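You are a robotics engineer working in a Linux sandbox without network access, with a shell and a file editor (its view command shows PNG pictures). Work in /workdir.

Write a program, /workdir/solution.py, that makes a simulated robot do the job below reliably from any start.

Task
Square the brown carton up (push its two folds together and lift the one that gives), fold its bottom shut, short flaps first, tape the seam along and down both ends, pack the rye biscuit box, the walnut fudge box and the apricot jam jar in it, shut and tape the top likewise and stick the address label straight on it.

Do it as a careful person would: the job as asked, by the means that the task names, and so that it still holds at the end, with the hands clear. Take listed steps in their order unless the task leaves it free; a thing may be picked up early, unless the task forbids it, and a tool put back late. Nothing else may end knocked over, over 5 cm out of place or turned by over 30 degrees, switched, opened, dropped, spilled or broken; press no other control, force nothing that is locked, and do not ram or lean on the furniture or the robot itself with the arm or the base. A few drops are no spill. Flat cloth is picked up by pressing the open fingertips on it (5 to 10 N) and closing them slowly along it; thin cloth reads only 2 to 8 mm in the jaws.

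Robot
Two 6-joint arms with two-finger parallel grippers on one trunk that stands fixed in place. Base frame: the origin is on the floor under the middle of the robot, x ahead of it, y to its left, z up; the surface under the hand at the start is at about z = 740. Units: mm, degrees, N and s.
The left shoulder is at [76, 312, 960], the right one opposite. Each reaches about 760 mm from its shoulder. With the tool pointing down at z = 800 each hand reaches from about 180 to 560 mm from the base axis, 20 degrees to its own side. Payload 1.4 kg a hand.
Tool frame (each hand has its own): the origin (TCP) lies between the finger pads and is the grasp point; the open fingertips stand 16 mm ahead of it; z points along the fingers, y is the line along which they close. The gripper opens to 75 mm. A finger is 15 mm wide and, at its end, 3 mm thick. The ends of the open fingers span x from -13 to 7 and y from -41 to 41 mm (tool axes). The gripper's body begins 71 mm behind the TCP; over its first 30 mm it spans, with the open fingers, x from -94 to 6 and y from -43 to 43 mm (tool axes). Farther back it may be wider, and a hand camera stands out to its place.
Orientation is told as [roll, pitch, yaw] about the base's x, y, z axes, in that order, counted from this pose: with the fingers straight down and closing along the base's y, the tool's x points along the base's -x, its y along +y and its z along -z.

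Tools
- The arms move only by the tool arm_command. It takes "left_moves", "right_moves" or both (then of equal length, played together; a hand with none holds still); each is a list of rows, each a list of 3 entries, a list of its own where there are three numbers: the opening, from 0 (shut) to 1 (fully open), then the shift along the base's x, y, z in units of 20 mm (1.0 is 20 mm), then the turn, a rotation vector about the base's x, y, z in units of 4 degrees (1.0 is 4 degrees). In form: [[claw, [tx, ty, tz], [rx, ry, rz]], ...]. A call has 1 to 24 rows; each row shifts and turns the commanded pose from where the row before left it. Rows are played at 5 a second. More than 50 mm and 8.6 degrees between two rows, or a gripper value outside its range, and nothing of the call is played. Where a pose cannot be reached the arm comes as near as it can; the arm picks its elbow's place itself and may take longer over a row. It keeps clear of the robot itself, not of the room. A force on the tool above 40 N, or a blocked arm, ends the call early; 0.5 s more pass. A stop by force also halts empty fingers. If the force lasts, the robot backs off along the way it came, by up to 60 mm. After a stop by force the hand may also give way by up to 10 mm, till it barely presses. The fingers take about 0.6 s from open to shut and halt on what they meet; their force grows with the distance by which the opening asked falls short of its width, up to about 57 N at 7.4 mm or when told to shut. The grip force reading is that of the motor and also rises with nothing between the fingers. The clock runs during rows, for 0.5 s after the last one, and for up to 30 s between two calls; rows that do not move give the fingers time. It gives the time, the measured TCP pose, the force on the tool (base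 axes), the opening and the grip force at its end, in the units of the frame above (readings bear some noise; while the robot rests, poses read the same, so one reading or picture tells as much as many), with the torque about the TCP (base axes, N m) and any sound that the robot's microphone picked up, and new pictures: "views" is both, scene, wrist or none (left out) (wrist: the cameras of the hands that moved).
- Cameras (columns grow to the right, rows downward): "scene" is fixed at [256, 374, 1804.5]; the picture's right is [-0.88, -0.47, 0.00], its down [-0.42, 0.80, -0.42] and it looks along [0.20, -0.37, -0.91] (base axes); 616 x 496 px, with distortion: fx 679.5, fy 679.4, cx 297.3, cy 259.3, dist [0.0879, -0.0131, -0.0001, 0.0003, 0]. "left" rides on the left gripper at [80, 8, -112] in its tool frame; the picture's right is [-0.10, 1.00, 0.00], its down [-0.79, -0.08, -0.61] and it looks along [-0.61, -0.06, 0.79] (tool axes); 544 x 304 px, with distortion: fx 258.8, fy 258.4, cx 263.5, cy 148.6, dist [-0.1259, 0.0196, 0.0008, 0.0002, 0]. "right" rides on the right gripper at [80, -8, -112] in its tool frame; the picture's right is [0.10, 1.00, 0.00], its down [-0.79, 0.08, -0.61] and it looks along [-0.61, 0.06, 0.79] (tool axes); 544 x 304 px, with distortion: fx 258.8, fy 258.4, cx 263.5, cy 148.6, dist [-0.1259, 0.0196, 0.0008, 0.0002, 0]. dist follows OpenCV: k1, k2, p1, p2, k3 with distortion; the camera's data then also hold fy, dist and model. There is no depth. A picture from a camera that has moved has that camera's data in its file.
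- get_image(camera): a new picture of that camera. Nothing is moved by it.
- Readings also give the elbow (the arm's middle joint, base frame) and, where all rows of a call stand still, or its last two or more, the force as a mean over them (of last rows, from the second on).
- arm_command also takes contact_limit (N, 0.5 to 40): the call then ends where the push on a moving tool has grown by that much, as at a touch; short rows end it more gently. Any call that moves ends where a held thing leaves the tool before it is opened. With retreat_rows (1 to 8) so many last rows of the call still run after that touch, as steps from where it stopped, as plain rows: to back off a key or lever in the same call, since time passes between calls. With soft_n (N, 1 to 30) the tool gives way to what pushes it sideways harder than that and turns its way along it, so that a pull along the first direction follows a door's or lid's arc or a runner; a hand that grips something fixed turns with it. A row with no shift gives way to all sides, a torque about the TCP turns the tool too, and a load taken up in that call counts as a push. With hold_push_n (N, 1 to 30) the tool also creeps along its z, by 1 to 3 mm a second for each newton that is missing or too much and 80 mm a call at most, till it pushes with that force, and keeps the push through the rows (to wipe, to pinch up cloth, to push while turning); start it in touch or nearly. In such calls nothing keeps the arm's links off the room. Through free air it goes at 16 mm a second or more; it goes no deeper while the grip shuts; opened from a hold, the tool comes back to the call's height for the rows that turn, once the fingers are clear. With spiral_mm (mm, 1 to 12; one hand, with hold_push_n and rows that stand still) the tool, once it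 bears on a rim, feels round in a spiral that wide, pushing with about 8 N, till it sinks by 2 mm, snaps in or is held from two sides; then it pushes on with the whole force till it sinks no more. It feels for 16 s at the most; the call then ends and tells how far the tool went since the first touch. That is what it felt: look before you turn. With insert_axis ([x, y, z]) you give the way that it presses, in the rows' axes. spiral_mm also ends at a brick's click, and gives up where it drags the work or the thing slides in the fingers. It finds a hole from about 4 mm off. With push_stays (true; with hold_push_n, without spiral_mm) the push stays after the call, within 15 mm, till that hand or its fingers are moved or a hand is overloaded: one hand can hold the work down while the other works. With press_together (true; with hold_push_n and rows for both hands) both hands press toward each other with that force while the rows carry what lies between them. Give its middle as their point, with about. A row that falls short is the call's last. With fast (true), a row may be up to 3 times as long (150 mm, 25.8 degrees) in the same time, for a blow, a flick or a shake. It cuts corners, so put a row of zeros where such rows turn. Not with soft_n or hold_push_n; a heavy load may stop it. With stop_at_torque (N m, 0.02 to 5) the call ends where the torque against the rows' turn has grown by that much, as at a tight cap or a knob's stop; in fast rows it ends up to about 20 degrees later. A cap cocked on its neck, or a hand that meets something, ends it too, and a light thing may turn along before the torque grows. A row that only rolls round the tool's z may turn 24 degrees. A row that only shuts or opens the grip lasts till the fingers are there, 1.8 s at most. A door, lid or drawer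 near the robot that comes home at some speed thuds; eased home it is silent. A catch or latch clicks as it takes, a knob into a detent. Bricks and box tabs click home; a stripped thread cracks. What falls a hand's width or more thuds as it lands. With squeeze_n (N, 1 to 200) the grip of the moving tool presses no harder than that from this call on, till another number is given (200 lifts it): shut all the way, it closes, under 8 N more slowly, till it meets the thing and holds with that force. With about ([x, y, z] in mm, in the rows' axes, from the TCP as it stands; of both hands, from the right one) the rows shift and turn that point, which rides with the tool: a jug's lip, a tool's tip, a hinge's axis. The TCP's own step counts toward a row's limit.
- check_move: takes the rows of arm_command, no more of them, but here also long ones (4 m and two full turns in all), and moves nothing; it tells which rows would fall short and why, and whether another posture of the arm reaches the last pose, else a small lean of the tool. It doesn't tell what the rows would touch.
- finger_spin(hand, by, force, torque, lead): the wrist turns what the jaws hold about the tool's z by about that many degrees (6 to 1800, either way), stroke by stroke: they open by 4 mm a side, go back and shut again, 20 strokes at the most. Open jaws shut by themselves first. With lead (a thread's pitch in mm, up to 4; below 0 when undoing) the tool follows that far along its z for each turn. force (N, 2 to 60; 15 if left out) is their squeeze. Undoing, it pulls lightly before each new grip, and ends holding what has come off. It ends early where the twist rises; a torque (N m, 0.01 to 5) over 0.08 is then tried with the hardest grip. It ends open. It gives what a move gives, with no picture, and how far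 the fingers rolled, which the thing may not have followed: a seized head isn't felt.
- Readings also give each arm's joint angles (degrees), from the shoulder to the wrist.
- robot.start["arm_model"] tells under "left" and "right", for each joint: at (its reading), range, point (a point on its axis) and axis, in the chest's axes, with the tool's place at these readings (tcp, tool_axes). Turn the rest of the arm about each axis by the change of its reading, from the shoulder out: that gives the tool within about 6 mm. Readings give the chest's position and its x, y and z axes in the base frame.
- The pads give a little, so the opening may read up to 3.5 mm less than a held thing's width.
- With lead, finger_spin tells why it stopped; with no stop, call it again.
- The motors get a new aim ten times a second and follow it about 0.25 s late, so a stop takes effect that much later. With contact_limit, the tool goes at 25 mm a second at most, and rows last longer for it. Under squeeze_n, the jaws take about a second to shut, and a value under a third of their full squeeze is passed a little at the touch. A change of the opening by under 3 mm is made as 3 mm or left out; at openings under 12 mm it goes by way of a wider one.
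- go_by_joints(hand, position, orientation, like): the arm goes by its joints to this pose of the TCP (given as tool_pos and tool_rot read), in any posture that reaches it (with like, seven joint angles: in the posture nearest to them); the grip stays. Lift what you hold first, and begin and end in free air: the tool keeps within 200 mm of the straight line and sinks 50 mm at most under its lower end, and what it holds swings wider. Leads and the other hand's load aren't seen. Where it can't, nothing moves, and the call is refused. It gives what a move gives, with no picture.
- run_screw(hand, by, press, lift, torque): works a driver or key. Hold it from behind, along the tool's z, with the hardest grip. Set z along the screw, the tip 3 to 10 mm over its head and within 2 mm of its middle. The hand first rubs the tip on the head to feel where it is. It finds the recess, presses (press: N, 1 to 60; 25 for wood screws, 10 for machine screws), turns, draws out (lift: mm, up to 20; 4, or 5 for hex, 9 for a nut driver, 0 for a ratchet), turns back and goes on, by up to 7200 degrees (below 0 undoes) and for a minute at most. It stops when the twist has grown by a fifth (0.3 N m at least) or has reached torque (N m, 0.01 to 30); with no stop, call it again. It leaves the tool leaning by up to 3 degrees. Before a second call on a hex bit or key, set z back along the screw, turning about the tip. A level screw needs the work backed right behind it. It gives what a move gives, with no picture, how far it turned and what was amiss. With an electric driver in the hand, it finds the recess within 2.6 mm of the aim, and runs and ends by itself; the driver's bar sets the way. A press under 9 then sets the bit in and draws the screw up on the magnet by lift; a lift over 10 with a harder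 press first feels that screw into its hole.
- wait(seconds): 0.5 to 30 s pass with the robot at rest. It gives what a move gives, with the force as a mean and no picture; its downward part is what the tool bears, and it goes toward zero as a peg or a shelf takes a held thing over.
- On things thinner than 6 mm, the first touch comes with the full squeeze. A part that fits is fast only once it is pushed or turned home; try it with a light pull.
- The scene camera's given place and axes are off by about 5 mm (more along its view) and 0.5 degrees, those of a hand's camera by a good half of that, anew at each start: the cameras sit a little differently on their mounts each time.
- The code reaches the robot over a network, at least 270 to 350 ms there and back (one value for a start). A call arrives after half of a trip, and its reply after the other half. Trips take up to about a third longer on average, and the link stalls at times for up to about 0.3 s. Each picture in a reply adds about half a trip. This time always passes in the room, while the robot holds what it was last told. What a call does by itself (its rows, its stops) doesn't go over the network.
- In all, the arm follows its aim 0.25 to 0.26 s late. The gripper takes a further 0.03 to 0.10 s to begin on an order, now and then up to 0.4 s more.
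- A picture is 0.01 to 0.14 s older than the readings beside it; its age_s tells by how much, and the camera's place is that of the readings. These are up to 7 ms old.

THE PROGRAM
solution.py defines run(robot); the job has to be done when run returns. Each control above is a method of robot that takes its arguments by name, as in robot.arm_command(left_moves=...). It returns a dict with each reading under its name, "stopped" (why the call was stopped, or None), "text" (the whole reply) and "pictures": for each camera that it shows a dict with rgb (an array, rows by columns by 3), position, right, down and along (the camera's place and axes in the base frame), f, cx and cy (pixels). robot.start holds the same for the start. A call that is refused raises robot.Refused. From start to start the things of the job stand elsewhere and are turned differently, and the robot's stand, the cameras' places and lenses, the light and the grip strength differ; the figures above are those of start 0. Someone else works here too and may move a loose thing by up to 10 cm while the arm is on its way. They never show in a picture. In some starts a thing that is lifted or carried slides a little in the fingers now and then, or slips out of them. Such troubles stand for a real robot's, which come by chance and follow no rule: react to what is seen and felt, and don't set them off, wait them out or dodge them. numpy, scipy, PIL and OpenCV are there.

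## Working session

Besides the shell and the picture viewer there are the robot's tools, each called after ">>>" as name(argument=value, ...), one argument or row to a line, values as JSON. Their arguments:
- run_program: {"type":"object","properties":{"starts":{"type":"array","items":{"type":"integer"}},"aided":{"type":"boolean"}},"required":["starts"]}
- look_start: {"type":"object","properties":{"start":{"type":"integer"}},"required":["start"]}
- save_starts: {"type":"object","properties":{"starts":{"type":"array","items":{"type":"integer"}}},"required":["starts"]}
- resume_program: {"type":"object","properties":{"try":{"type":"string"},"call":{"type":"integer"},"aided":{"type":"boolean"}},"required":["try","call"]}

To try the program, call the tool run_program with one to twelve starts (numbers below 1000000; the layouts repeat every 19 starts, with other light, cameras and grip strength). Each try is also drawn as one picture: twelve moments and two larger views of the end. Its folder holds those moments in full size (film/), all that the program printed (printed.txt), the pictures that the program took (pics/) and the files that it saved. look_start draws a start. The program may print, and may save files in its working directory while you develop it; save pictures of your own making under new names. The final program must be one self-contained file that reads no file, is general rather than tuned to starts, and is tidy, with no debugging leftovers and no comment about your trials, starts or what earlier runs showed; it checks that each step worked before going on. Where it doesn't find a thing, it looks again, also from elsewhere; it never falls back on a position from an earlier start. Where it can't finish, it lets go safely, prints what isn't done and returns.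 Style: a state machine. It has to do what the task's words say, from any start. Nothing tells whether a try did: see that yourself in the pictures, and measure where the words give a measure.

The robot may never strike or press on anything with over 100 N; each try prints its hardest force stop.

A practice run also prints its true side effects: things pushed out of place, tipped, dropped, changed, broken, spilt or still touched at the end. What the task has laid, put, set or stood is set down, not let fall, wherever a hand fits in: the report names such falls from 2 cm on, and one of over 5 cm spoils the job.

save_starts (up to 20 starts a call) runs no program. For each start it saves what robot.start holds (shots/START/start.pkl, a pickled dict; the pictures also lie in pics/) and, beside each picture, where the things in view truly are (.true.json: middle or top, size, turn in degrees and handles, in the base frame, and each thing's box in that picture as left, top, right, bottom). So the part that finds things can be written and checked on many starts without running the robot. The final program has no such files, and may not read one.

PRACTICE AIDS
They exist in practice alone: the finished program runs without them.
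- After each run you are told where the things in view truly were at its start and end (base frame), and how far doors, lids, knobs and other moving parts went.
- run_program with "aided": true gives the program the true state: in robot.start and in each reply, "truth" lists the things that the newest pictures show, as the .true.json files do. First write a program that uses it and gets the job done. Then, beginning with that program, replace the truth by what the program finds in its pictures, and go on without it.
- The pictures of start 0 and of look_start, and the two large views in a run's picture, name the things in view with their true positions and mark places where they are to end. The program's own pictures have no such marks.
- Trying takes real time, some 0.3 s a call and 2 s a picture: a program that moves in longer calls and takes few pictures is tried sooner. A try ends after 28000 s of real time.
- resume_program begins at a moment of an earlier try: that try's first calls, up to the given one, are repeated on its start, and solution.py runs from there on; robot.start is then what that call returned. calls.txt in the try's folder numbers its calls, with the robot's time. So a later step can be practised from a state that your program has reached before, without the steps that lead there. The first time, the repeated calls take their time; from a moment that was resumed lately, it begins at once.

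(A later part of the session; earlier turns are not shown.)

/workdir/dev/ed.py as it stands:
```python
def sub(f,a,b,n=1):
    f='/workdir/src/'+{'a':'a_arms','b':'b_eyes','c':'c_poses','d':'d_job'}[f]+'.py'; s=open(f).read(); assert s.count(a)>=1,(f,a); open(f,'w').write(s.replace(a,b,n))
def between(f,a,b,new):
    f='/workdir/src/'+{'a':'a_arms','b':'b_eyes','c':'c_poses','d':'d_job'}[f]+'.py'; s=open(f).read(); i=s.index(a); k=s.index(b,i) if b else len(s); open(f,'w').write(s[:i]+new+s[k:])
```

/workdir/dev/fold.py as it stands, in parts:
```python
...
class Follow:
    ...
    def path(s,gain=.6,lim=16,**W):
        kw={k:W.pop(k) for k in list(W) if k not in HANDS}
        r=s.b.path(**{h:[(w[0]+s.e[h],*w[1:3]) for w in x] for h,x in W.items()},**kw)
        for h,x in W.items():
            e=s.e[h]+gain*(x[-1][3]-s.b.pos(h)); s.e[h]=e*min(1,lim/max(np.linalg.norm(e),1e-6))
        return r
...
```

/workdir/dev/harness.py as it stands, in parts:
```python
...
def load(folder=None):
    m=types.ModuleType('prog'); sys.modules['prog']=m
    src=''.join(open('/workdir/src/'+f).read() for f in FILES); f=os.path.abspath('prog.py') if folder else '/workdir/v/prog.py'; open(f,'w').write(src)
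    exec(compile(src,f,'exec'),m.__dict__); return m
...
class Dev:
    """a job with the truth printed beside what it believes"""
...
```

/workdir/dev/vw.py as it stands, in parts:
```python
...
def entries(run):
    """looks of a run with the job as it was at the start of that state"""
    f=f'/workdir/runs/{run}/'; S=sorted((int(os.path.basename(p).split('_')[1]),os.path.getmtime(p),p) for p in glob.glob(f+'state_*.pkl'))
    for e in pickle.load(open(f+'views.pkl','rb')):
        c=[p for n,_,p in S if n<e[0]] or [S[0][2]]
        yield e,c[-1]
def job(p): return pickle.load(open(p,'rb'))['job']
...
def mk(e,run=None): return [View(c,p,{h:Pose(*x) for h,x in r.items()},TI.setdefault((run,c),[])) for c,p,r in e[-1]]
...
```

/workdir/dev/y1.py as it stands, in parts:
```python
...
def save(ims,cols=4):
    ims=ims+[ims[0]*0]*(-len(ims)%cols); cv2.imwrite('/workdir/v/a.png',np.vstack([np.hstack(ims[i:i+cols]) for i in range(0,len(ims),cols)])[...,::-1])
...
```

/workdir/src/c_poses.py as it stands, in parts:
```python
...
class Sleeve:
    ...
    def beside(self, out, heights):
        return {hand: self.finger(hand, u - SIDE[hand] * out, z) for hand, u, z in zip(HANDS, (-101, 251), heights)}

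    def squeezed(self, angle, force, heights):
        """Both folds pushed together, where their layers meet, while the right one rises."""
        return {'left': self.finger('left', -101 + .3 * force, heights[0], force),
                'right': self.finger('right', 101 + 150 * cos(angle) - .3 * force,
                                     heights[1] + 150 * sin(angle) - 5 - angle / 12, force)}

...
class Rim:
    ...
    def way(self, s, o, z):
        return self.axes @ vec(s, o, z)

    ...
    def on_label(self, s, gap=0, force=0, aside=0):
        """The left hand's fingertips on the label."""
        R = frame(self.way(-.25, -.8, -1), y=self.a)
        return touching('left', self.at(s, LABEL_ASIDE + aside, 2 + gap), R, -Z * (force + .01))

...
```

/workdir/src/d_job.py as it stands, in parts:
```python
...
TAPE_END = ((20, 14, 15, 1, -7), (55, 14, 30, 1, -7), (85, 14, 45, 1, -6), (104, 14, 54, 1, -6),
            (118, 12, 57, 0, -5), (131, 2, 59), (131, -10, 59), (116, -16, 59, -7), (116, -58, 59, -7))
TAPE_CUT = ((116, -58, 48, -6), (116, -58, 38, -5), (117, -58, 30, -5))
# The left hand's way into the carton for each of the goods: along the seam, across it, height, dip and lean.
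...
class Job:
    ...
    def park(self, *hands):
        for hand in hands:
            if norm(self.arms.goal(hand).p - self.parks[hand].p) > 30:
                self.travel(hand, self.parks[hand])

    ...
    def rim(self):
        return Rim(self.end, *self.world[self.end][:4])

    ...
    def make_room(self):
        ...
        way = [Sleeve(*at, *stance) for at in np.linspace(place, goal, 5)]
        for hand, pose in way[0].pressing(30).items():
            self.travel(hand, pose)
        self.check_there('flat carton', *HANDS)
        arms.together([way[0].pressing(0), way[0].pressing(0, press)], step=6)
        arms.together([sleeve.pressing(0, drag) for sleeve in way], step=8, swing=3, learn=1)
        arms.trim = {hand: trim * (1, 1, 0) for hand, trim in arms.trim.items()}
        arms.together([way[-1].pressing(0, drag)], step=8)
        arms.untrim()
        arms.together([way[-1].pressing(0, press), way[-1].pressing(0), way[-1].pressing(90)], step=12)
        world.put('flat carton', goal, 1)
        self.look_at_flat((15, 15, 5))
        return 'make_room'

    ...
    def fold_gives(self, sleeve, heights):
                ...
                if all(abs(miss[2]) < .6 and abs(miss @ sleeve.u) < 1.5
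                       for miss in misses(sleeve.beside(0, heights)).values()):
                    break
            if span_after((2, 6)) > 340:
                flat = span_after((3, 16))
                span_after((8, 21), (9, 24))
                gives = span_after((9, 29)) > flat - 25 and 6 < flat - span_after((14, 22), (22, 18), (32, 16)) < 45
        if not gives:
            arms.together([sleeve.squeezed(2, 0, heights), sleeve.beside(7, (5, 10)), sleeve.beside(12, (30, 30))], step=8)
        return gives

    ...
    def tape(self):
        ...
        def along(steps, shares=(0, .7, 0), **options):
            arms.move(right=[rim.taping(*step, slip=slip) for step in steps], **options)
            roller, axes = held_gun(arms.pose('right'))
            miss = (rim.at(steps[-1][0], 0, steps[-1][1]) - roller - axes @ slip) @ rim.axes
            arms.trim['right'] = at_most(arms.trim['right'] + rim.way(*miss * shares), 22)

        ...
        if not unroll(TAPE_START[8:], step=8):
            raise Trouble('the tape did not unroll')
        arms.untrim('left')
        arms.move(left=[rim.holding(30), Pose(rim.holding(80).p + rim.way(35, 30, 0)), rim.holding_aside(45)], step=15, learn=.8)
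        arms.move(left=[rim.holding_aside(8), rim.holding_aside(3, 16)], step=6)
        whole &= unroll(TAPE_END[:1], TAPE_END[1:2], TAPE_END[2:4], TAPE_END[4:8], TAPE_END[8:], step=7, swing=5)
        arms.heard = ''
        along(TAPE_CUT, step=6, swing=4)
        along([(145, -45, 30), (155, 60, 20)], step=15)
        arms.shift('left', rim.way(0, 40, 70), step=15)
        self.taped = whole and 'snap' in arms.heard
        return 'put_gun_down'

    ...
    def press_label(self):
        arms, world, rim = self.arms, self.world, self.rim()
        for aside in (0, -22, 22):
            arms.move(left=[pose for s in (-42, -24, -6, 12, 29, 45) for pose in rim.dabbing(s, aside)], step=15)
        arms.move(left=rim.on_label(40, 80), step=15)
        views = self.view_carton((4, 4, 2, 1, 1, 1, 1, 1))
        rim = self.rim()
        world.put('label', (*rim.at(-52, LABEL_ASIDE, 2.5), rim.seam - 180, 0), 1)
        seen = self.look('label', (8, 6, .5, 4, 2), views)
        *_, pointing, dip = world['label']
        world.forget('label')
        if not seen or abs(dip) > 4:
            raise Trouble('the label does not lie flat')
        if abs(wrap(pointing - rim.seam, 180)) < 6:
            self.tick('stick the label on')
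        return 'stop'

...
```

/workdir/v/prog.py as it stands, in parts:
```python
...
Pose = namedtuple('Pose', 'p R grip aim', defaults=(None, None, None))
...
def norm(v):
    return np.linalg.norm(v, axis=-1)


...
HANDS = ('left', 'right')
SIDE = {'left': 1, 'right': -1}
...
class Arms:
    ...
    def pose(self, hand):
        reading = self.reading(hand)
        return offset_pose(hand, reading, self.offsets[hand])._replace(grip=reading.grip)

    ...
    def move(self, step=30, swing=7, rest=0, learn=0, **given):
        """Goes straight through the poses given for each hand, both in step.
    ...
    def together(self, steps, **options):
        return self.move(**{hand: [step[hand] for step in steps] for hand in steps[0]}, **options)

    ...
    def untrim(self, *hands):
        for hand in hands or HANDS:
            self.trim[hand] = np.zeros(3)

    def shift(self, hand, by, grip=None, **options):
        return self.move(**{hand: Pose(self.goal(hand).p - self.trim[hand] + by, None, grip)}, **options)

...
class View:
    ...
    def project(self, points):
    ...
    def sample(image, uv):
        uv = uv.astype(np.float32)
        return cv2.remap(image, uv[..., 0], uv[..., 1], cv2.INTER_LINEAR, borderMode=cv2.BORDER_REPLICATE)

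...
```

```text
truly, parts that move: brown carton back bottom flap turns from 90 (shut) to 0 (open) degrees: 0 at the start, -66.4 to 22.8 on the way, -33.2 at the end; brown carton back wall turns from 90 (shut) to 0 (open) degrees: 178 at the start, 45 to 178 on the way, 110.8 at the end; brown carton front bottom flap turns from 90 (shut) to 0 (open) degrees: 0 at the start, -23 to 0.7 on the way, -9.3 at the end; brown carton left bottom flap turns from 90 (shut) to 0 (open) degrees: 0 at the start, -2.1 to 21 on the way, 8.4 at the end; brown carton left wall turns from 90 (shut) to 0 (open) degrees: 2 at the start, 2 to 135 on the way, 69.2 at the end; brown carton back top flap turns from 90 (shut) to 0 (open) degrees: 0 at the start, -9 to 9.2 on the way, 1.1 at the end; brown carton front top flap turns from 90 (shut) to 0 (open) degrees: 0 at the start, -23.1 to 17.9 on the way, -8.8 at the end; brown carton left top flap turns from 90 (shut) to 0 (open) degrees: 0 at the start, -5.8 to 4.8 on the way, -1.1 at the end
 true(388,55,-85) err(-22,-7,1) s19/226 l9/135 r1/120 l7/133 r0/121 s16/226
 [124] look lying c NO true(388,55,-85,-,-) err(-22,-7,1,-,-) s20/313 l7/145 r1/128 l27/119 r19/128 s0/273
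 [124] look bottom NO true(-,-,-,-,-,-,-,-) err(-,-,-,-,-,-,-,-) s18/433 l1/313 r6/157 l2/246 r12/148 s9/353
124 stand_up;    [132] ['stopped in row 13 (right hand): the held thing left the tool; the commanded pose is now th']
   [133] ['stopped in row 1 (right hand): the held thing left the tool; the commanded pose is now the']
138 place_carton; 153 place_carton; 158 turn_gun; 172 spread; 179 fold_short;    [195] ['left hand out of reach, approached as far as the arm can: row 20 (row 20: the arm would me']
   [197] ['left hand out of reach, approached as far as the arm can: row 1 (row 1: the arm would meet']
   [198] ['left hand out of reach, approached as far as the arm can: row 1 (row 1: the arm would meet']
   [199] ['left hand out of reach, approached as far as the arm can: row 1 (row 1: the arm would meet']
   [200] ['left hand out of reach, approached as far as the arm can: row 1 (row 1: the arm would meet']
   [201] ['left hand out of reach, approached as far as the arm can: row 1 (row 1: the arm would meet']
   [202] ['left hand out of reach, approached as far as the arm can: row 1 (row 1: the arm would meet']
206 fold_long;  [209] look bottom NO true(352,93,175,-33,5,1,-66,-11) err(56,-77,-26,27,90,94,58,3) s6/168 l1/144 l1/140 s3/184 s26/178 l1/186
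fold_long: the carton is not to be seen
  TROUBLE 209  ## box(88,37,26,-33,5,1,-66,-11)
210 recover; 216 place_carton;  [221] look bottom NO true(335,75,173,-20,8,1,-34,-9) err(74,-59,-24,14,86,94,26,0) s15/307 r1/139 l4/229 r22/138 l7/246 s9/307
place_carton: the carton is not to be seen
  TROUBLE 221  ## box(94,13,24,-20,8,1,-34,-9)
222 recover; 228 place_carton;  [233] look bottom NO true(333,71,175,-21,8,1,-33,-9) err(75,-56,-26,14,86,94,25,0) s14/316 r9/137 l5/216 r20/135 l8/256 s12/313
place_carton: the carton is not to be seen
  TROUBLE 233  ## box(93,9,26,-21,8,1,-33,-9)
234 recover; 240 place_carton;  [245] look bottom NO true(333,71,175,-21,8,1,-33,-9) err(75,-56,-26,14,86,94,25,0) s12/328 r6/146 l5/213 r14/140 l9/231 s8/330
place_carton: the carton is not to be seen
  TROUBLE 245  ## box(93,9,26,-21,8,1,-33,-9)
todo ['fold and tape the bottom', 'pack the rye biscuit box', 'pack the walnut fudge box', 'pack the apricot jam jar', 'fold and tape the top', 'put the tape gun back', 'stick the label on'] 388s cpu 70

start 85: the program ran to its end; ended at 1576 s after 740 calls; force stops 0; side effects: none; picture: runs/132_start85/film.png
truly, at the start (base frame, mm): brown carton middle [470.0, 184.0, 742.0], turned -83.0 degrees; rye biscuit box middle [464.0, 438.0, 760.0], turned -89.0 degrees; brown carton inside top [423.0, 178.0, 818.0], turned -83.0 degrees; walnut fudge box middle [321.0, 403.0, 758.0], turned 153.0 degrees; apricot jam jar middle [556.0, 411.0, 765.0], turned -73.0 degrees; address label middle [525.0, -125.0, 815.0], turned -99.0 degrees; brown carton back bottom flap middle [399.0, 24.0, 751.0], turned to 0.0 degrees (shut 90.0, open 0.0); brown carton left bottom flap middle [380.0, 198.0, 748.0], turned to 0.0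 degrees (shut 90.0, open 0.0); brown carton front bottom flap middle [379.0, 172.0, 742.0], turned to 0.0 degrees (shut 90.0, open 0.0); brown carton back wall middle [489.0, 36.0, 751.0], turned to 178.0 degrees (shut 90.0, open 0.0); brown carton left wall middle [467.0, 209.0, 748.0], turned to 2.0 degrees (shut 90.0, open 0.0); label feeder middle [556.0, -129.0, 777.0], turned -99.0 degrees; brown carton back top flap middle [580.0, 47.0, 751.0], turned to 0.0 degrees (shut 90.0, open 0.0); brown carton left top flap middle [554.0, 220.0, 748.0], turned to 0.0 degrees (shut 90.0, open 0.0); brown carton front top flap middle [561.0, 196.0, 742.0], turned to 0.0 degrees (shut 90.0, open 0.0); red tape gun middle [462.0, -321.0, 769.0], turned 9.0 degrees
truly, at the end (base frame, mm): brown carton middle [405.0, -28.0, 795.0], turned 145.0 degrees; address label middle [434.0, -4.0, 850.0], turned -125.0 degrees; brown carton front top flap middle [428.0, 3.0, 848.0], turned to 90.0 degrees (shut 90.0, open 0.0); brown carton right top flap middle [396.0, 74.0, 844.0], turned to 89.7 degrees (shut 90.0, open 0.0); brown carton back top flap middle [468.0, 69.0, 848.0], turned to 89.9 degrees (shut 90.0, open 0.0); brown carton left top flap middle [499.0, -2.0, 844.0], turned to 89.7 degrees (shut 90.0, open 0.0); brown carton right wall middle [364.0, 95.0, 795.0], turned to 87.8 degrees (shut 90.0, open 0.0); brown carton back wall middle [490.0, 100.0, 795.0], turned to 92.2 degrees (shut 90.0, open 0.0); brown carton left wall middle [531.0, -23.0, 795.0], turned to 87.8 degrees (shut 90.0, open 0.0); label feeder middle [556.0, -129.0, 777.0], turned -99.0 degrees; red tape gun middle [464.0, -321.0, 769.0], turned 9.0 degrees; parcel leaflet middle [771.0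, 145.0, 873.0], turned -97.0 degrees
truly, parts that move: brown carton back bottom flap turns from 90 (shut) to 0 (open) degrees: 0 at the start, -35.2 to 90.7 on the way, 90 at the end; brown carton left bottom flap turns from 90 (shut) to 0 (open) degrees: 0 at the start, 0 to 104.7 on the way, 89.7 at the end; brown carton front bottom flap turns from 90 (shut) to 0 (open) degrees: 0 at the start, -11 to 90.3 on the way, 90 at the end; brown carton back wall turns from 90 (shut) to 0 (open) degrees: 178 at the start, 45 to 178 on the way, 92.2 at the end; brown carton left wall turns from 90 (shut) to 0 (open) degrees: 2 at the start, 2 to 135 on the way, 87.8 at the end; brown carton back top flap turns from 90 (shut) to 0 (open) degrees: 0 at the start, -9.5 to 90.6 on the way, 89.9 at the end; brown carton left top flap turns from 90 (shut) to 0 (open) degrees: 0 at the start, -5.9 to 102.8 on the way, 89.7 at the end; brown carton front top flap turns from 90 (shut) to 0 (open) degrees: 0 at the start, -11.1 to 90.3 on the way, 90 at the end
,-4) ry(11,-7) wa(12,-5) ap(10,-9)
36 make_room; 75 make_room; 75 square;  [106] look flat ca NO true(454,206,-96) err(3,-4,-1) s85/152 l13/108 r0/96 l14/115 r0/97 s78/152
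106 overbend; 118 stand_up;    [126] ['stopped in row 6 (right hand): the held thing left the tool; the commanded pose is now the']
   [130] ["right hand out of reach, approached as far as the arm can: row 1 (row 1: the arm can't tak"]
131 place_carton; 136 turn_gun; 150 spread; 158 fold_short; 185 fold_long; 210 fetch_gun; 222 tape;   taped True
264 put_gun_down; 272 check_seam; 277 turn_over; 295 place_carton; 310 place_carton; 315 spread; 323 pack; 343 pack;  [349] look walnut  NO true(321,403,153) err(11,-8,-1) l10/35 s0/0 s0/0 l10/35 l10/35 s0/0
pack: the walnut fudge box is not where it was
  TROUBLE 349  ## box(15,5,-2,2,-1,-,-10,-11)
350 recover; 353 pack;  [359] look walnut  NO true(321,403,153) err(11,-8,-1) l10/35 s0/0 s0/0 l10/35 l10/35 s0/0
pack: the walnut fudge box is not where it was
  TROUBLE 359  ## box(15,5,-2,2,-1,-2,-10,-11)
360 recover; 363 pack;  [369] look walnut  NO true(321,403,153) err(11,-8,-1) l10/35 s0/0 s0/0 l10/35 l10/35 s0/0
pack: the walnut fudge box is not where it was
  TROUBLE 369  ## box(15,5,-2,2,-1,-,-10,-11)
370 recover; 373 pack; 391 pack; 409 pack; 409 fold_short; 436 fold_long; 461 fetch_gun;    [473] ['stopped in row 9 (right hand): the held thing left the tool; the commanded pose is now the']
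fetch_gun: stopped in row 9 (right hand): the held thing left the tool; the commanded pose is now the measured one
  TROUBLE 473  ## box(7,4,1,2,90,90,89,90) roller(-286,-169,-79) off(-9,-3,-126) ax(0,57)
474 recover; 477 fetch_gun; 490 tape;   taped False
532 put_gun_down; 540 check_seam; 547 fetch_gun; 559 tape;    [598] ['the left forearm leant on something, up to 6 N']
   [600] ['the left forearm leant on something, up to 6 N']
  taped False
601 put_gun_down; 609 check_seam; 616 fetch_gun; 628 tape;    [667] ['the left forearm leant on something, up to 8 N']
   [669] ['the left forearm leant on something, up to 7 N']
  taped False
670 put_gun_down; 678 check_seam; 683 return_gun; 697 return_gun; 700 take_label;  [706] look feeder NO true(556,-129,-99) err(-3,-11,-2) r24/107 r27/108
710 lay_label; 728 press_label;    [739] ['right hand out of reach, approached as far as the arm can: row 9 (row 9: the arm would mee']
press_label: the right hand did not get to its place
  TROUBLE 739  ## box(9,6,1,2,90,90,90,90)
todo ['stick the label on'] 1115s cpu 58
```

```bash
cd /workdir/runs; awk '$1>=403 && $1<=444 || /slip/' 132_start78/log.txt | sed -e 's/ tape / /' | cut -c1-170 | sed -n 2,28p; echo; for a in 76:432 79:418 82:466 77:588; do awk -v n=${a#*:} '$1>=n-3 && $1<=n' 132_start${a%:*}/log.txt | cut -c1-170; done
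```

```text
404 t940 |r (-139,4,228) e(0,-4,-22) F(1,-2,-5) g22  ## box(-5,0,0,1,90,90,90,90) roller(-134,-7,41) off(8,-3,6) ax(0,0)
406 t942 |r (-132,6,209) e(2,-3,-20) F(-1,1,-3) g22  ## box(-5,0,0,1,90,90,90,90) roller(-129,-5,22) off(9,-2,6) ax(0,0)
 [409] slip (11,0,8)  ## box(-3,0,1,1,90,90,90,90) roller(-129,-5,21) off(10,-3,6) ax(0,0)
411 t946 |r (-129,12,173) e(2,-4,-21) F(-2,0,-1) g22  ## box(-3,0,1,1,90,90,90,90) roller(-129,0,-14) off(9,-2,7) ax(1,0)
413 t948 |r (-124,12,131) e(1,-4,-21) F(0,0,-3) g22  ## box(-3,0,1,1,90,90,90,90) roller(-126,0,-57) off(9,0,7) ax(0,0)
415 t953 |r (-107,14,140) e(-34,-1,-4) F(-10,2,-5) g22 rip ## box(-3,0,1,1,90,90,90,90) roller(-115,2,-48) off(11,8,8) ax(0,-1)
417 t955 |r (-107,12,159) e(-34,-1,-3) F(-9,0,-7) g22 rip ## box(-3,0,1,1,90,90,90,90) roller(-118,0,-29) off(12,9,8) ax(0,-1)
419 t960 |r (-102,9,207) e(0,-3,-18) F(0,2,-4) g22 rip ## box(-3,0,1,1,90,90,90,90) roller(-82,-2,21) off(9,-1,5) ax(-1,0)
421 t964 |r (-67,13,197) e(-6,5,13) F(-1,1,2) g22 rip ## box(-3,0,1,1,90,90,90,90) roller(-47,1,13) off(8,5,7) ax(0,0)
423 t967 |r (-28,13,197) e(-6,5,13) F(-2,3,4) g22 rip ## box(-3,0,1,1,90,90,90,90) roller(-4,2,13) off(7,3,6) ax(0,0)
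425 t972 |l (24,67,60) e(1,4,0) F(4,-2,0) g2  ## box(-3,0,1,1,90,90,90,90) roller(-4,2,13) off(7,4,6) ax(0,0)
427 t976 |l (25,66,13) e(-11,-9,23) F(4,3,16) g0  ## box(-3,0,1,1,90,90,90,90) roller(-2,0,14) off(7,3,7) ax(0,0)
429 t980 |r (37,13,199) e(-5,3,11) F(0,2,2) g22 rip ## box(-3,0,1,1,90,90,90,90) roller(23,4,13) off(9,4,6) ax(1,0)
431 t984 |r (121,13,191) e(-5,3,12) F(-1,0,3) g22 rip ## box(-3,0,1,1,90,90,90,90) roller(61,5,13) off(11,3,6) ax(0,0)
433 t989 |r (240,10,133) e(-2,-2,-13) F(-2,-3,-3) g22 rip ## box(-3,0,1,1,90,90,90,90) roller(122,-2,-15) off(13,-3,7) ax(-1,2)
435 t993 |r (255,13,106) e(16,1,-13) F(8,3,-6) g22 rip ## box(-3,0,1,1,90,90,90,90) roller(115,5,-16) off(8,-7,3) ax(1,1)
437 t996 |r (255,14,65) e(16,2,-12) F(6,-2,-2) g22 snap, rip ## box(-3,0,1,1,90,90,90,90) roller(117,7,-58) off(8,-7,4) ax(1,1)
439 t1001 |r (182,19,125) e(18,2,-12) F(7,-2,-4) g22 snap ## box(-3,0,1,1,90,90,90,90) roller(120,16,-53) off(10,-5,6) ax(0,-2)
441 t1004 |r (192,-1,215) e(4,-12,-52) F(2,-7,-14) g22  ## box(-3,0,1,1,90,90,90,90) roller(155,-29,27) off(15,-4,7) ax(-1,6)
443 t1007 |l (34,116,62) e(-2,1,2) F(4,-3,0) g0  ## box(-3,0,1,1,90,90,90,90) roller(158,-4,50) off(14,-2,6) ax(0,1)
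 [479] slip (11,0,3)  ## box(-4,-2,0,1,90,90,90,90) roller(-127,0,22) off(8,-3,1) ax(0,1)
 [548] slip (10,0,5)  ## box(-4,-2,0,1,90,90,90,90) roller(-126,1,19) off(8,-3,2) ax(-1,0)

429 fetch_gun t972 |r (-330,-506,58) e(4,-7,-10) F(2,0,-6) g22 
431 tape t980 |r (-134,3,225) e(5,-6,-25) F(-2,2,-5) g22  ## box(7,-9,0,2,90,90,90,90) roller(-136,-12,36) off(9,-9,18) ax(1,0)
415 fetch_gun t907 |r (-171,-486,60) e(3,-7,-10) F(0,-1,-6) g22 
417 tape t915 |r (-136,1,226) e(3,-7,-24) F(3,-4,-6) g22  ## box(12,2,2,1,90,90,90,90) roller(-137,-3,37) off(7,-15,-6) ax(2,0)
463 fetch_gun t1037 |r (-208,-366,61) e(0,-6,-8) F(-2,0,-5) g22 
465 tape t1045 |r (-137,3,223) e(2,-6,-27) F(-2,3,-3) g22  ## box(4,-5,0,3,90,90,90,90) roller(-139,13,30) off(16,-6,-12) ax(1,1)
585 fetch_gun t1342 |r (-190,-439,62) e(-1,-5,-6) F(0,1,-6) g22 
587 tape t1350 |r (-138,2,226) e(1,-7,-24) F(-1,1,-3) g22  ## box(3,-3,0,3,90,90,90,90) roller(-136,26,46) off(0,-6,-27) ax(0,0)
```

```bash
cd /workdir/runs; for s in 76 77 78 79 81 82 83 85; do echo -n "$s: "; grep -E "^[0-9]+ tape" 132_start$s/log.txt | python -c "
import sys,re
o='';last=0
for l in sys.stdin:
    n=int(l.split()[0])
    if n-last>8: o+=' | '
    last=n; h=l.split('##')[0]
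    if '|r' in h: o+='S' if 'snap' in h else 'r' if 'rip' in h else '.'
print(o)"; done; sed -n '/def travel/,$p' ../src/a_arms.py
```

```text
76:  | ....rrrrrrrrrrS. | .
77:  | ....rrrrrrrrrrS. | ....SrrrrrrrrSS. | .
78:  | .....rrrrrrrrr.S | ....rrrrrrrrrSS. | ....SrrrrrrrrSS. | ....SrrrrrrrrSS.
79:  | ....rrrrrrrrrrS. | .
81:  | ....rrrrrrrrrrS. | ....SrrrrrrrrSS. | ....SrrrrrrrrSS. | ....SrrrrrrrrSS.
82:  | ....rrrrrrrrrrS. | . | ....SrrrrrrrrSS. | ....rrrrrrrrrSS.
83:  | ....rrrrrrrrrrS. | ....SrrrrrrrrSS. | ....SrrrrrrrrrS.
85:  | ....rrrrrrrrrrS. | ....rrrrrrrrrSS. | ....rrrrrrrrrSS. | ....rrrrrrrrrSS.
    def travel(self, hand, pose, blocks, step=35):
        """Goes to a pose through free air, round the blocks, and notes by how much it missed."""
        self.catch_up(hand)
        start = self.goal(hand)
        pose = within_limits(hand, pose)._replace(grip=start.grip if pose.grip is None else pose.grip)
        if slack(hand, pose) < 0:
            raise Trouble(f'the {hand} arm cannot reach its place')
        way = self.route(hand, start, pose, blocks)
        p, R = chain(hand, np.vstack([np.linspace(a, b, 100) for a, b in zip(way, way[1:])]))[:2]
        moves, swings = norm(np.diff(p, axis=0)), norm(turn_of(R[1:] @ R[:-1].transpose(0, 2, 1)))
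        gone = np.cumsum(np.maximum(moves, 3 * swings))
        pace = np.minimum(1, .4 + np.minimum(gone, gone[-1] - gone) / 120)
        rows = np.cumsum(np.maximum(moves / step, swings / 7.5) / pace)
        picks = np.searchsorted(rows, np.linspace(0, rows[-1], int(rows[-1]) + 2)[1:-1])
        track = [Pose(p[i], R[i], pose.grip) for i in (*picks, -1)]
        self.untrim(hand)
        self.play({hand: track})
        if norm(self.pose(hand).p - pose.p) > 25:
            raise Blocked(f'the {hand} hand did not get to its place')
        self.correct(hand, pose, .9)
```

```bash
cd /workdir/runs; f(){ awk -v a=$2 -v b=$3 '$1>=a && $1<=b' 132_start$1/log.txt | sed -e 's/ tape t[0-9]*//; s/ g22//; s/box([^)]*)//' | cut -c1-120; echo; }; f 78 212 221; f 85 521 527; f 81 482 488;  f 83 544 550; f 81 455 466; cd ../dev; cat film.py; sed -n '/def taping/,/^$/p' ../src/c_poses.py; sed -n '/def holding_aside/,/^$/p' ../src/c_poses.py
```

```text
213 |r (232,-3,154) e(-5,-2,9) F(-3,-2,3) rip ##  roller(90,5,14) off(24,1,-5) ax(1,-1)
215 |r (251,0,105) e(18,3,-10) F(6,-1,-4) rip ##  roller(116,9,-28) off(19,-8,-6) ax(5,0)
217 |r (251,6,63) e(18,3,-9) F(5,-2,-2) rip ##  roller(114,18,-68) off(20,-5,-7) ax(5,0)
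219 |r (179,10,131) e(20,2,-1) F(7,-1,-2)  ##  roller(124,31,-57) off(21,-5,-5) ax(4,-3)
221 |r (184,-3,243) e(1,-4,-20) F(0,0,-5) snap ##  roller(162,9,44) off(24,-3,-2) ax(4,0)

521 |r (230,-10,145) e(-6,0,6) F(-2,-3,4) rip ##  roller(92,-2,14) off(2,-3,-13) ax(1,0)
523 |r (247,-9,99) e(16,4,-10) F(7,1,-6) rip ##  roller(117,-1,-22) off(-3,-10,-17) ax(6,1)
525 |r (248,-3,57) e(18,3,-10) F(4,-2,0) snap, rip ##  roller(116,5,-62) off(-3,-8,-17) ax(5,1)
527 |r (178,3,118) e(20,2,-6) F(8,1,-2) snap ##  roller(122,21,-55) off(2,-11,-15) ax(4,-2)

482 |r (236,13,144) e(3,1,-2) F(0,-1,-2) rip ##  roller(119,2,-12) off(22,-7,10) ax(-3,0)
484 |r (255,12,107) e(23,5,-11) F(7,-1,-3) rip ##  roller(117,5,-16) off(14,0,5) ax(-2,1)
486 |r (255,14,65) e(24,5,-11) F(7,-1,-2) snap, rip ##  roller(115,6,-56) off(15,3,6) ax(-2,0)
488 |r (182,17,125) e(24,3,-11) F(8,1,-1) snap ##  roller(121,12,-52) off(14,4,10) ax(-3,-2)

544 |r (239,10,133) e(1,-3,-12) F(-3,-4,-4) rip ##  roller(119,0,-10) off(15,4,0) ax(-1,3)
546 |r (253,15,107) e(18,2,-10) F(6,-2,-2) rip ##  roller(116,6,-12) off(9,-2,-2) ax(1,1)
548 |r (253,16,67) e(19,3,-9) F(6,-3,-2) rip ##  roller(114,7,-51) off(11,1,0) ax(1,1)
550 |r (181,17,122) e(21,1,-13) F(7,3,-4) snap, snap ##  roller(121,12,-54) off(11,0,2) ax(-1,0)

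455 |r (-133,5,209) e(5,-3,-21) F(0,1,-2)  ##  roller(-137,-6,22) off(11,9,18) ax(-2,0)
460 |r (-131,14,171) e(6,-4,-21) F(-1,0,-2)  ##  roller(-134,4,-17) off(11,8,18) ax(-2,0)
462 |r (-123,15,128) e(7,-3,-20) F(-1,0,-1)  ##  roller(-129,2,-59) off(11,10,20) ax(-2,0)
464 |r (-107,15,135) e(-27,0,-4) F(-10,3,-6) snap, rip ##  roller(-116,0,-52) off(13,17,21) ax(-3,0)
466 |r (-106,15,153) e(-26,0,-4) F(-7,-1,-5) rip ##  roller(-117,1,-34) off(13,18,21) ax(-3,0)

import sys,glob
from PIL import Image
ims=[]
for a in sys.argv[1:]:
    r,ks=a.split(':')
    for k in ks.split(','):
        ims.append(Image.open(sorted(glob.glob(f'/workdir/runs/{r}/film/*'))[int(k)]).crop((70,0,570,400)))
c=min(len(ims),3); o=Image.new('RGB',(500*c,400*-(-len(ims)//c)))
for i,m in enumerate(ims): o.paste(m,(500*(i%c),400*(i//c)))
o.save('/workdir/v/a.png')
    def taping(self, s, z, lean, along=0, up=0, slip=np.zeros(3)):
        """The gun's roller at that place, its handle leaning toward the near end; slip is in the gun's axes."""
        roller, x = self.at(s, 0, z), -self.a * sin(lean) - Z * cos(lean)
        axes = np.column_stack([x, np.cross(x, self.d), -self.d])
        return pushing('right', gun_grip(roller - axes @ slip, axes),
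                       (self.way(along, 0, up), roller), (Z * 4.5, roller + axes @ vec(-120, 45, 0)))

    def holding_aside(self, gap, force=0):
        """The left hand on the left flap beside the tape."""
        return self.on_left(90, gap, force, 22, 20)
```

```bash
cd /workdir/runs/132_start78; ls film | tr '\n' ' '; python - <<'E'
import cv2,glob,numpy as np
# right-hand look at the near wall after the first top strip, and left
fs=sorted(glob.glob('pics/*_right.png')); import json,os
print([os.path.basename(f)[:4] for f in fs][-22:])
E
grep -n "get_image" calls.txt | awk -F'[: ]' '$2>452 && $2<461{print $2}' | tr '\n' ' '; ls pics | wc -l; grep -E "^ *\[4(5|6)[0-9]\]" log.txt | cut -c1-100
```

```text
00_0s.png 01_944s.png 02_1001s.png 03_1111s.png 04_1200s.png 05_1241s.png 06_1255s.png 07_1281s.png 08_1335s.png 09_1398s.png 10_1473s.png 11_1604s.png ['276_', '292_', '299_', '307_', '315_', '375_', '383_', '428_', '434_', '491_', '498_', '504_', '560_', '567_', '573_', '630_', '635_', '640_', '649_', '653_', '656_', '727_']
455 457 458 448
 [458] look top 0.50 true(458,30,146,1,90,90,90,90) err(-3,5,0,0,0,0,3,-13) s76/137 r86/140 l97/239
 [463] look gun 0.59 true(438,-354,46) err(-9,0,2) r47/69 s6/21
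```

```bash
cd /workdir/dev; cat > t1.py <<'E'
from vw import *
ims=[]
for run,ns in (('132_start78',(237,457)),('132_start85',(545,))):
    done=set()
    for e,p in entries(run):
        if e[1] in RIM and any(abs(e[0]-n)<2 for n in ns) and e[0] not in done:
            done.add(e[0]); print(run,e[0])
            for c,pic,r in e[-1][1:]: ims.append(np.asarray(pic['rgb']).copy())
save(ims,2)
E
python t1.py
```

```text
132_start78 237
132_start78 458
132_start85 545
```

View /workdir/v/a.png

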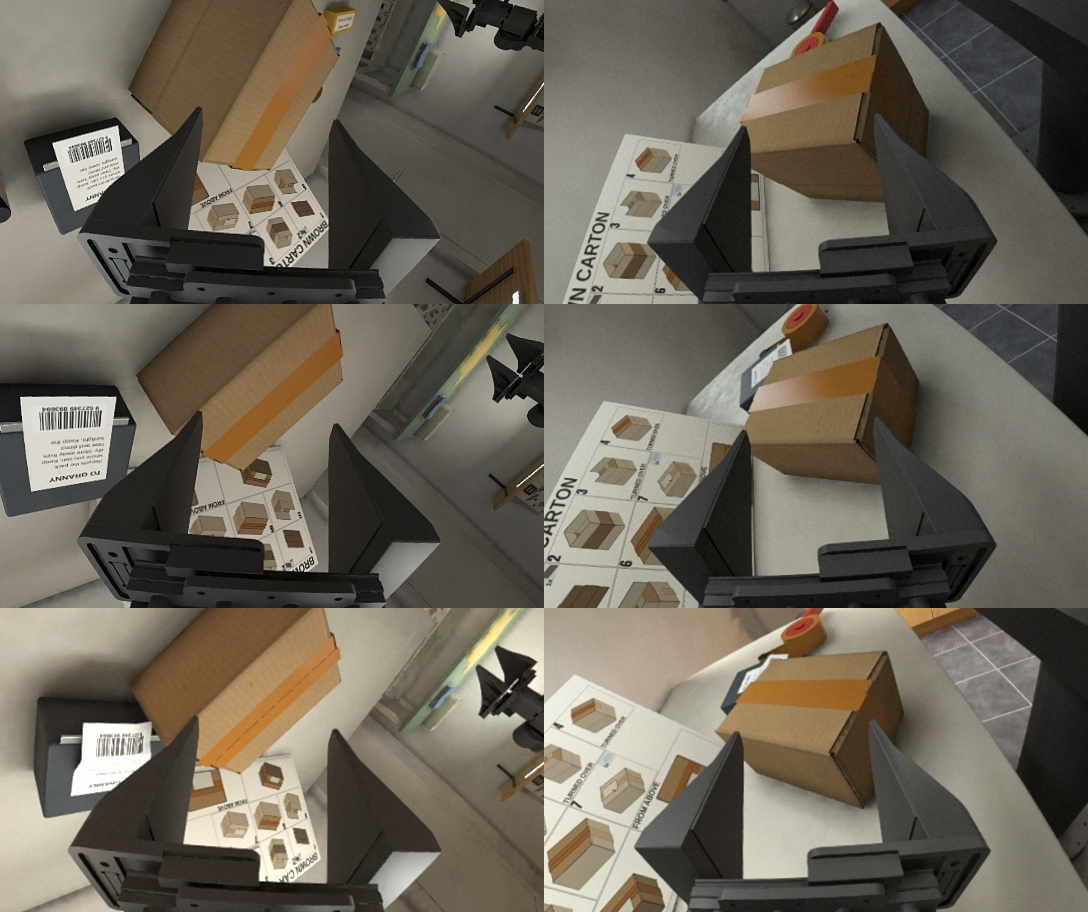

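```bash
cd /workdir/dev; cat > t1.py <<'E'
from vw import *
ims=[]
for run,ns in (('132_start78',(237,457)),('132_start85',(545,)),('132_start81',(285,506)),('132_start83',(499,)),('132_start82',(296,556))):
    done=set()
    for e,p in entries(run):
        if e[1] in RIM and any(abs(e[0]-n)<3 for n in ns) and e[0] not in done:
            done.add(e[0]); W=job(p).world; W.put(e[1],e[4],1); rim=Rim(e[1],*e[4][:4]); vs=mk(e,run)
            v=vs[2]; W.aim(v)
            g=np.array([[rim.at(103,o,z) for o in np.arange(70,-70,-.6)] for z in np.arange(15,-110,-.6)])
            im=v.sample(v.rgb.astype(np.float32),v.project(g)); im=np.clip(im*(150/im[40:150].mean()),0,255).astype(np.uint8)
            cv2.putText(im,f'{run[-2:]}:{e[0]} {e[1]}',(5,200),0,.5,(0,0,255)); ims.append(im)
o=np.vstack([np.hstack(ims[:4]),np.hstack((ims[4:]+[ims[0]*0]*4)[:4])]); cv2.imwrite('/workdir/v/a.png',o[...,::-1])
E
python t1.py
```

```text
(no output)
```

View /workdir/v/a.png

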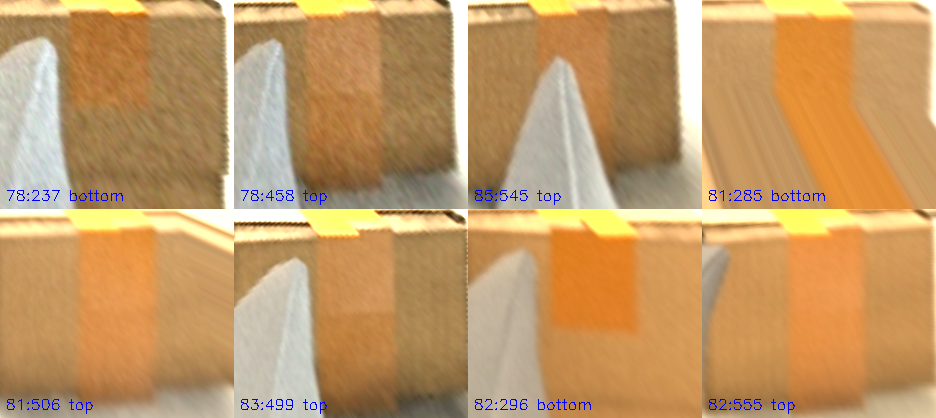

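```bash
cd /workdir/runs; f(){ awk -v a=$2 -v b=$3 '$1>=a && $1<=b' 132_start$1/log.txt | sed -e 's/ fold_shor t[0-9]*//' | cut -c1-130; echo; }; f 80 226 243; f 84 177 192; f 80 118 123; cd ../dev; python - <<'E'
import glob
from PIL import Image
ims=[]
for s,rng in ((80,(232,262)),(84,(182,212))):
    fs=sorted(glob.glob(f'/workdir/runs/132_start{s}/film/*')); print([f.split('/')[-1][:-4] for f in fs])
E
```

```text
226 spread t537 |l (-4,45,69) e(1,2,-5) F(-4,0,2) g0 |r (31,-46,72) e(4,-1,-5) F(-1,1,2) g0 
228 spread t544 |l (-5,57,119) e(0,3,-4) F(4,0,-2) g0 |r (30,-57,120) e(4,0,-4) F(1,-4,-2) g0 
229 |r (-44,-147,88) e(5,-1,-6) F(-3,1,0) g74 
231 |l (126,128,86) e(0,4,-7) F(-2,2,0) g75 
234 |l (145,11,47) e(1,3,-6) F(-2,1,1) g0 
235 |r (-85,-13,67) e(6,-1,-2) F(-2,0,1) g74 
239 |l (123,5,51) e(1,5,-7) F(1,-1,0) g0 |r (-71,-8,66) e(4,-1,-6) F(-4,5,1) g74 
240 |l (104,-3,55) e(3,4,-8) F(3,0,0) g0 |r (-49,-5,70) e(-2,0,-4) F(-2,1,0) g75 
241 |l (79,-5,59) e(3,4,-8) F(4,0,-2) g0 |r (-58,-4,69) e(-2,1,-4) F(0,-1,0) g75 
242 |l (54,-8,47) e(-7,3,4) F(4,0,5) g0 |r (-66,-5,69) e(0,1,-5) F(-4,2,1) g74 
243 |l (40,-16,16) e(-24,-1,19) F(7,1,14) g0 |r (-77,-8,68) e(2,-1,-6) F(2,-3,-2) g74 

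178 spread t448 |l (1,48,69) e(0,0,1) F(-3,2,2) g0 |r (25,-50,72) e(0,1,-2) F(-1,2,1) g0 
179 spread t453 |l (1,58,118) e(-1,1,2) F(5,0,-2) g0 |r (25,-57,121) e(0,2,0) F(0,1,0) g0 
180 |r (-43,-140,102) e(1,-1,-2) F(3,-2,-2) g75 
182 |l (130,125,88) e(0,1,1) F(0,-3,0) g75 
185 |l (145,6,52) e(0,0,-1) F(0,2,2) g0 
186 |r (-89,-10,71) e(3,0,2) F(0,0,2) g75 
190 |l (124,4,53) e(2,1,-1) F(2,0,0) g0 |r (-72,-8,65) e(0,-1,-3) F(-3,3,0) g75 
191 |l (105,2,52) e(4,3,-5) F(5,-1,1) g0 |r (-59,-4,70) e(-16,4,0) F(-2,-3,-2) g75 
192 |l (79,-3,59) e(4,1,-4) F(4,1,-2) g0 |r (-55,-7,68) e(-7,2,-2) F(-3,2,2) g75 

118 square t271 |l (425,317,755) e(10,20,-8) F(3,9,6) g0 |r (331,-31,762) e(-8,-16,-13) F(-2,-6,4) g0 
119 square t274 |l (422,314,755) e(19,42,-23) F(7,22,7) g0 |r (333,-28,764) e(-20,-43,-40) F(-2,-16,2) g0 
120 square t276 |l (421,309,755) e(25,57,-35) F(5,27,6) g0 |r (333,-27,778) e(-28,-66,-66) F(-7,-26,1) g0 
121 square t278 |l (420,308,755) e(29,66,-44) F(10,31,7) g0 |r (334,-26,779) e(-31,-78,-81) F(-4,-26,0) g0 
122 square t281 |l (424,320,752) e(21,48,-25) F(4,-1,21) g0 |r (324,-41,791) e(-33,-78,-83) F(0,0,-2) g0 
123 square t284 |l (423,319,755) e(0,0,0) F(1,0,7) g0 |r (314,-63,757) e(0,0,0) F(0,0,5) g0 

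['00_0s', '01_55s', '02_116s', '03_167s', '04_220s', '05_302s', '06_431s', '07_479s', '08_534s', '09_607s', '10_651s', '11_679s']
['00_0s', '01_36s', '02_95s', '03_133s', '04_192s', '05_271s', '06_347s', '07_419s', '08_472s', '09_517s', '10_564s', '11_586s']
```

```bash
cd /workdir/dev; cat > e.py <<'E'
from ed import *
sub('a',"if norm(self.pose(hand).p - pose.p) > 25:","if norm(self.pose(hand).p - pose.p) > (45 if self.load[hand] else 25):")
sub('d',"""            arms.together([sleeve.squeezed(2, 0, heights), sleeve.beside(7, (5, 10)), sleeve.beside(12, (30, 30))], step=8)
""","""            arms.untrim()
            arms.together([{hand: Pose(arms.pose(hand).p - sleeve.u * SIDE[hand] * out + Z * up) for hand in HANDS}
                           for out, up in ((0, 1), (10, 4), (16, 30))], step=8)
""")
sub('d',"(131, 2, 59), (131, -10, 59), (116, -16, 59, -7), (116, -58, 59, -7))","(131, 2, 59), (131, -10, 59), (116, -16, 59, -7), (116, -36, 59, -7))")
sub('d',"TAPE_CUT = ((116, -58, 48, -6), (116, -58, 38, -5), (117, -58, 30, -5))","TAPE_CUT = ((116, -56, 59, -7), (116, -56, 48, -6), (116, -56, 38, -5), (117, -56, 30, -5))")
sub('d',"""        along([(145, -45, 30), (155, 60, 20)], step=15)
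        arms.shift('left', rim.way(0, 40, 70), step=15)
""","""        along([(145, -50, 36)], step=15)
        arms.shift('left', rim.way(0, 70, 60), step=15)
        self.park('left')
        along([(155, 60, 25)], step=15)
""")
sub('d',"""        arms.move(left=rim.on_label(40, 80), step=15)
""","""        arms.move(left=rim.on_label(40, 80), step=15)
        self.park('left')
""")
E
python e.py; cat > ../solution.py <<'E'
import sys; sys.path.insert(0,'/workdir/dev')
from harness import *
def run(robot): Dev(robot,spy=('fold_short',)).run(most=1,troubles=4)
E
sed -n '/def folding_near/,/def fork/p' ../src/c_poses.py
```

```text
    def folding_near(self, angle, gap=0):
        """The left hand folds the near flap; the right one backs the carton up, lower down on the far flap."""
        return {'left': self.on_near(angle, gap), 'right': self.on_far(9 * min(angle / 12, cos(angle)), 50, 0, gap)}

    def folding_far(self, angle, gap=0):
        """The right hand folds the far flap; the left one backs the carton up."""
        return {'left': self.behind_near(gap, force=crease(angle, 60) * cos(angle)),
                'right': self.on_far(angle, 60, np.interp(angle, (45, 90), (0, -32)), gap, .5)}

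    def fork(self, z, roll=0, force=0):
```

>>> resume_program(
  try="132_start80",
  call=228,
  aided=true,
)

```text
start 80: the program ran to its end; ended at 615 s after 48 calls; force stops 1, the hardest at 52 N; side effects: parcel left bottom is still touched; parcel back bottom is still touched; parcel right bottom is still touched; parcel front bottom is still touched; picture: runs/133_start80/film.png
truly, at the start (base frame, mm): brown carton middle [410.0, 197.0, 742.0], turned -85.0 degrees; rye biscuit box middle [388.0, 397.0, 760.0], turned 87.0 degrees; brown carton inside top [363.0, 193.0, 818.0], turned -85.0 degrees; walnut fudge box middle [269.0, 373.0, 758.0], turned 120.0 degrees; apricot jam jar middle [472.0, 416.0, 765.0], turned -69.0 degrees; address label middle [440.0, -148.0, 815.0], turned -90.0 degrees; brown carton back bottom flap middle [332.0, 40.0, 751.0], turned to 0.0 degrees (shut 90.0, open 0.0); brown carton back wall middle [423.0, 48.0, 751.0], turned to 178.0 degrees (shut 90.0, open 0.0); brown carton front bottom flap middle [319.0, 189.0, 742.0], turned to 0.0 degrees (shut 90.0, open 0.0); brown carton left bottom flap middle [321.0, 215.0, 748.0], turned to 0.0 degrees (shut 90.0, open 0.0); brown carton left wall middle [408.0, 222.0, 748.0], turned to 2.0 degrees (shut 90.0, open 0.0); brown carton left top flap middle [495.0, 230.0, 748.0], turned to 0.0 degrees (shut 90.0, open 0.0); brown carton back top flap middle [514.0, 56.0, 751.0], turned to 0.0 degrees (shut 90.0, open 0.0); label feeder middle [471.0, -148.0, 777.0], turned -90.0 degrees; brown carton front top flap middle [501.0, 205.0, 742.0], turned to 0.0 degrees (shut 90.0, open 0.0); parcel leaflet middle [691.0, 33.0, 873.0], turned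 -95.0 degrees
truly, at the end (base frame, mm): brown carton middle [328.0, 15.0, 874.0], turned 7.0 degrees; rye biscuit box middle [356.0, 455.0, 760.0], turned 111.0 degrees; brown carton inside top [323.0, 85.0, 929.0], turned 7.0 degrees; walnut fudge box middle [268.0, 430.0, 758.0], turned 120.0 degrees; apricot jam jar middle [471.0, 476.0, 765.0], turned -69.0 degrees; address label middle [440.0, -148.0, 815.0], turned -90.0 degrees; brown carton left bottom flap middle [299.0, 35.0, 966.0], turned to 4.6 degrees (shut 90.0, open 0.0); brown carton front bottom flap middle [336.0, 0.0, 964.0], turned to -7.4 degrees (shut 90.0, open 0.0); brown carton right bottom flap middle [496.0, 61.0, 955.0], turned to 2.8 degrees (shut 90.0, open 0.0); brown carton back bottom flap middle [459.0, 100.0, 965.0], turned to -12.7 degrees (shut 90.0, open 0.0); brown carton left wall middle [291.0, 47.0, 880.0], turned to 26.3 degrees (shut 90.0, open 0.0); brown carton back wall middle [453.0, 101.0, 874.0], turned to 153.7 degrees (shut 90.0, open 0.0); brown carton right wall middle [491.0, 69.0, 868.0], turned to 26.3 degrees (shut 90.0, open 0.0); brown carton front top flap middle [322.0, 24.0, 783.0], turned to -0.2 degrees (shut 90.0, open 0.0); brown carton right top flap middle [485.0, 77.0, 781.0], turned to -1.4 degrees (shut 90.0, open 0.0); brown carton back top flap middle [447.0, 110.0, 783.0], turned to 1.1 degrees (shut 90.0, open 0.0)
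truly, parts that move: brown carton back bottom flap turns from 90 (shut) to 0 (open) degrees: 0 at the start, -44.3 to 29.9 on the way, -12.7 at the end; brown carton back wall turns from 90 (shut) to 0 (open) degrees: 178 at the start, 45 to 178 on the way, 153.7 at the end; brown carton front bottom flap turns from 90 (shut) to 0 (open) degrees: 0 at the start, -20.2 to 0.7 on the way, -7.4 at the end; brown carton left bottom flap turns from 90 (shut) to 0 (open) degrees: 0 at the start, -2 to 13.4 on the way, 4.6 at the end; brown carton left wall turns from 90 (shut) to 0 (open) degrees: 2 at the start, 2 to 135 on the way, 26.3 at the end; brown carton left top flap turns from 90 (shut) to 0 (open) degrees: 0 at the start, -1.5 to 6.5 on the way, -1.3 at the end; brown carton back top flap turns from 90 (shut) to 0 (open) degrees: 0 at the start, -6.4 to 1.1 on the way, 1.1 at the end; brown carton front top flap turns from 90 (shut) to 0 (open) degrees: 0 at the start, -0.3 to 15.8 on the way, -0.2 at the end
276 fold_long; todo ['fold and tape the bottom', 'pack the rye biscuit box', 'pack the walnut fudge box', 'pack the apricot jam jar', 'fold and tape the top', 'put the tape gun back', 'stick the label on'] 50s cpu 3
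```

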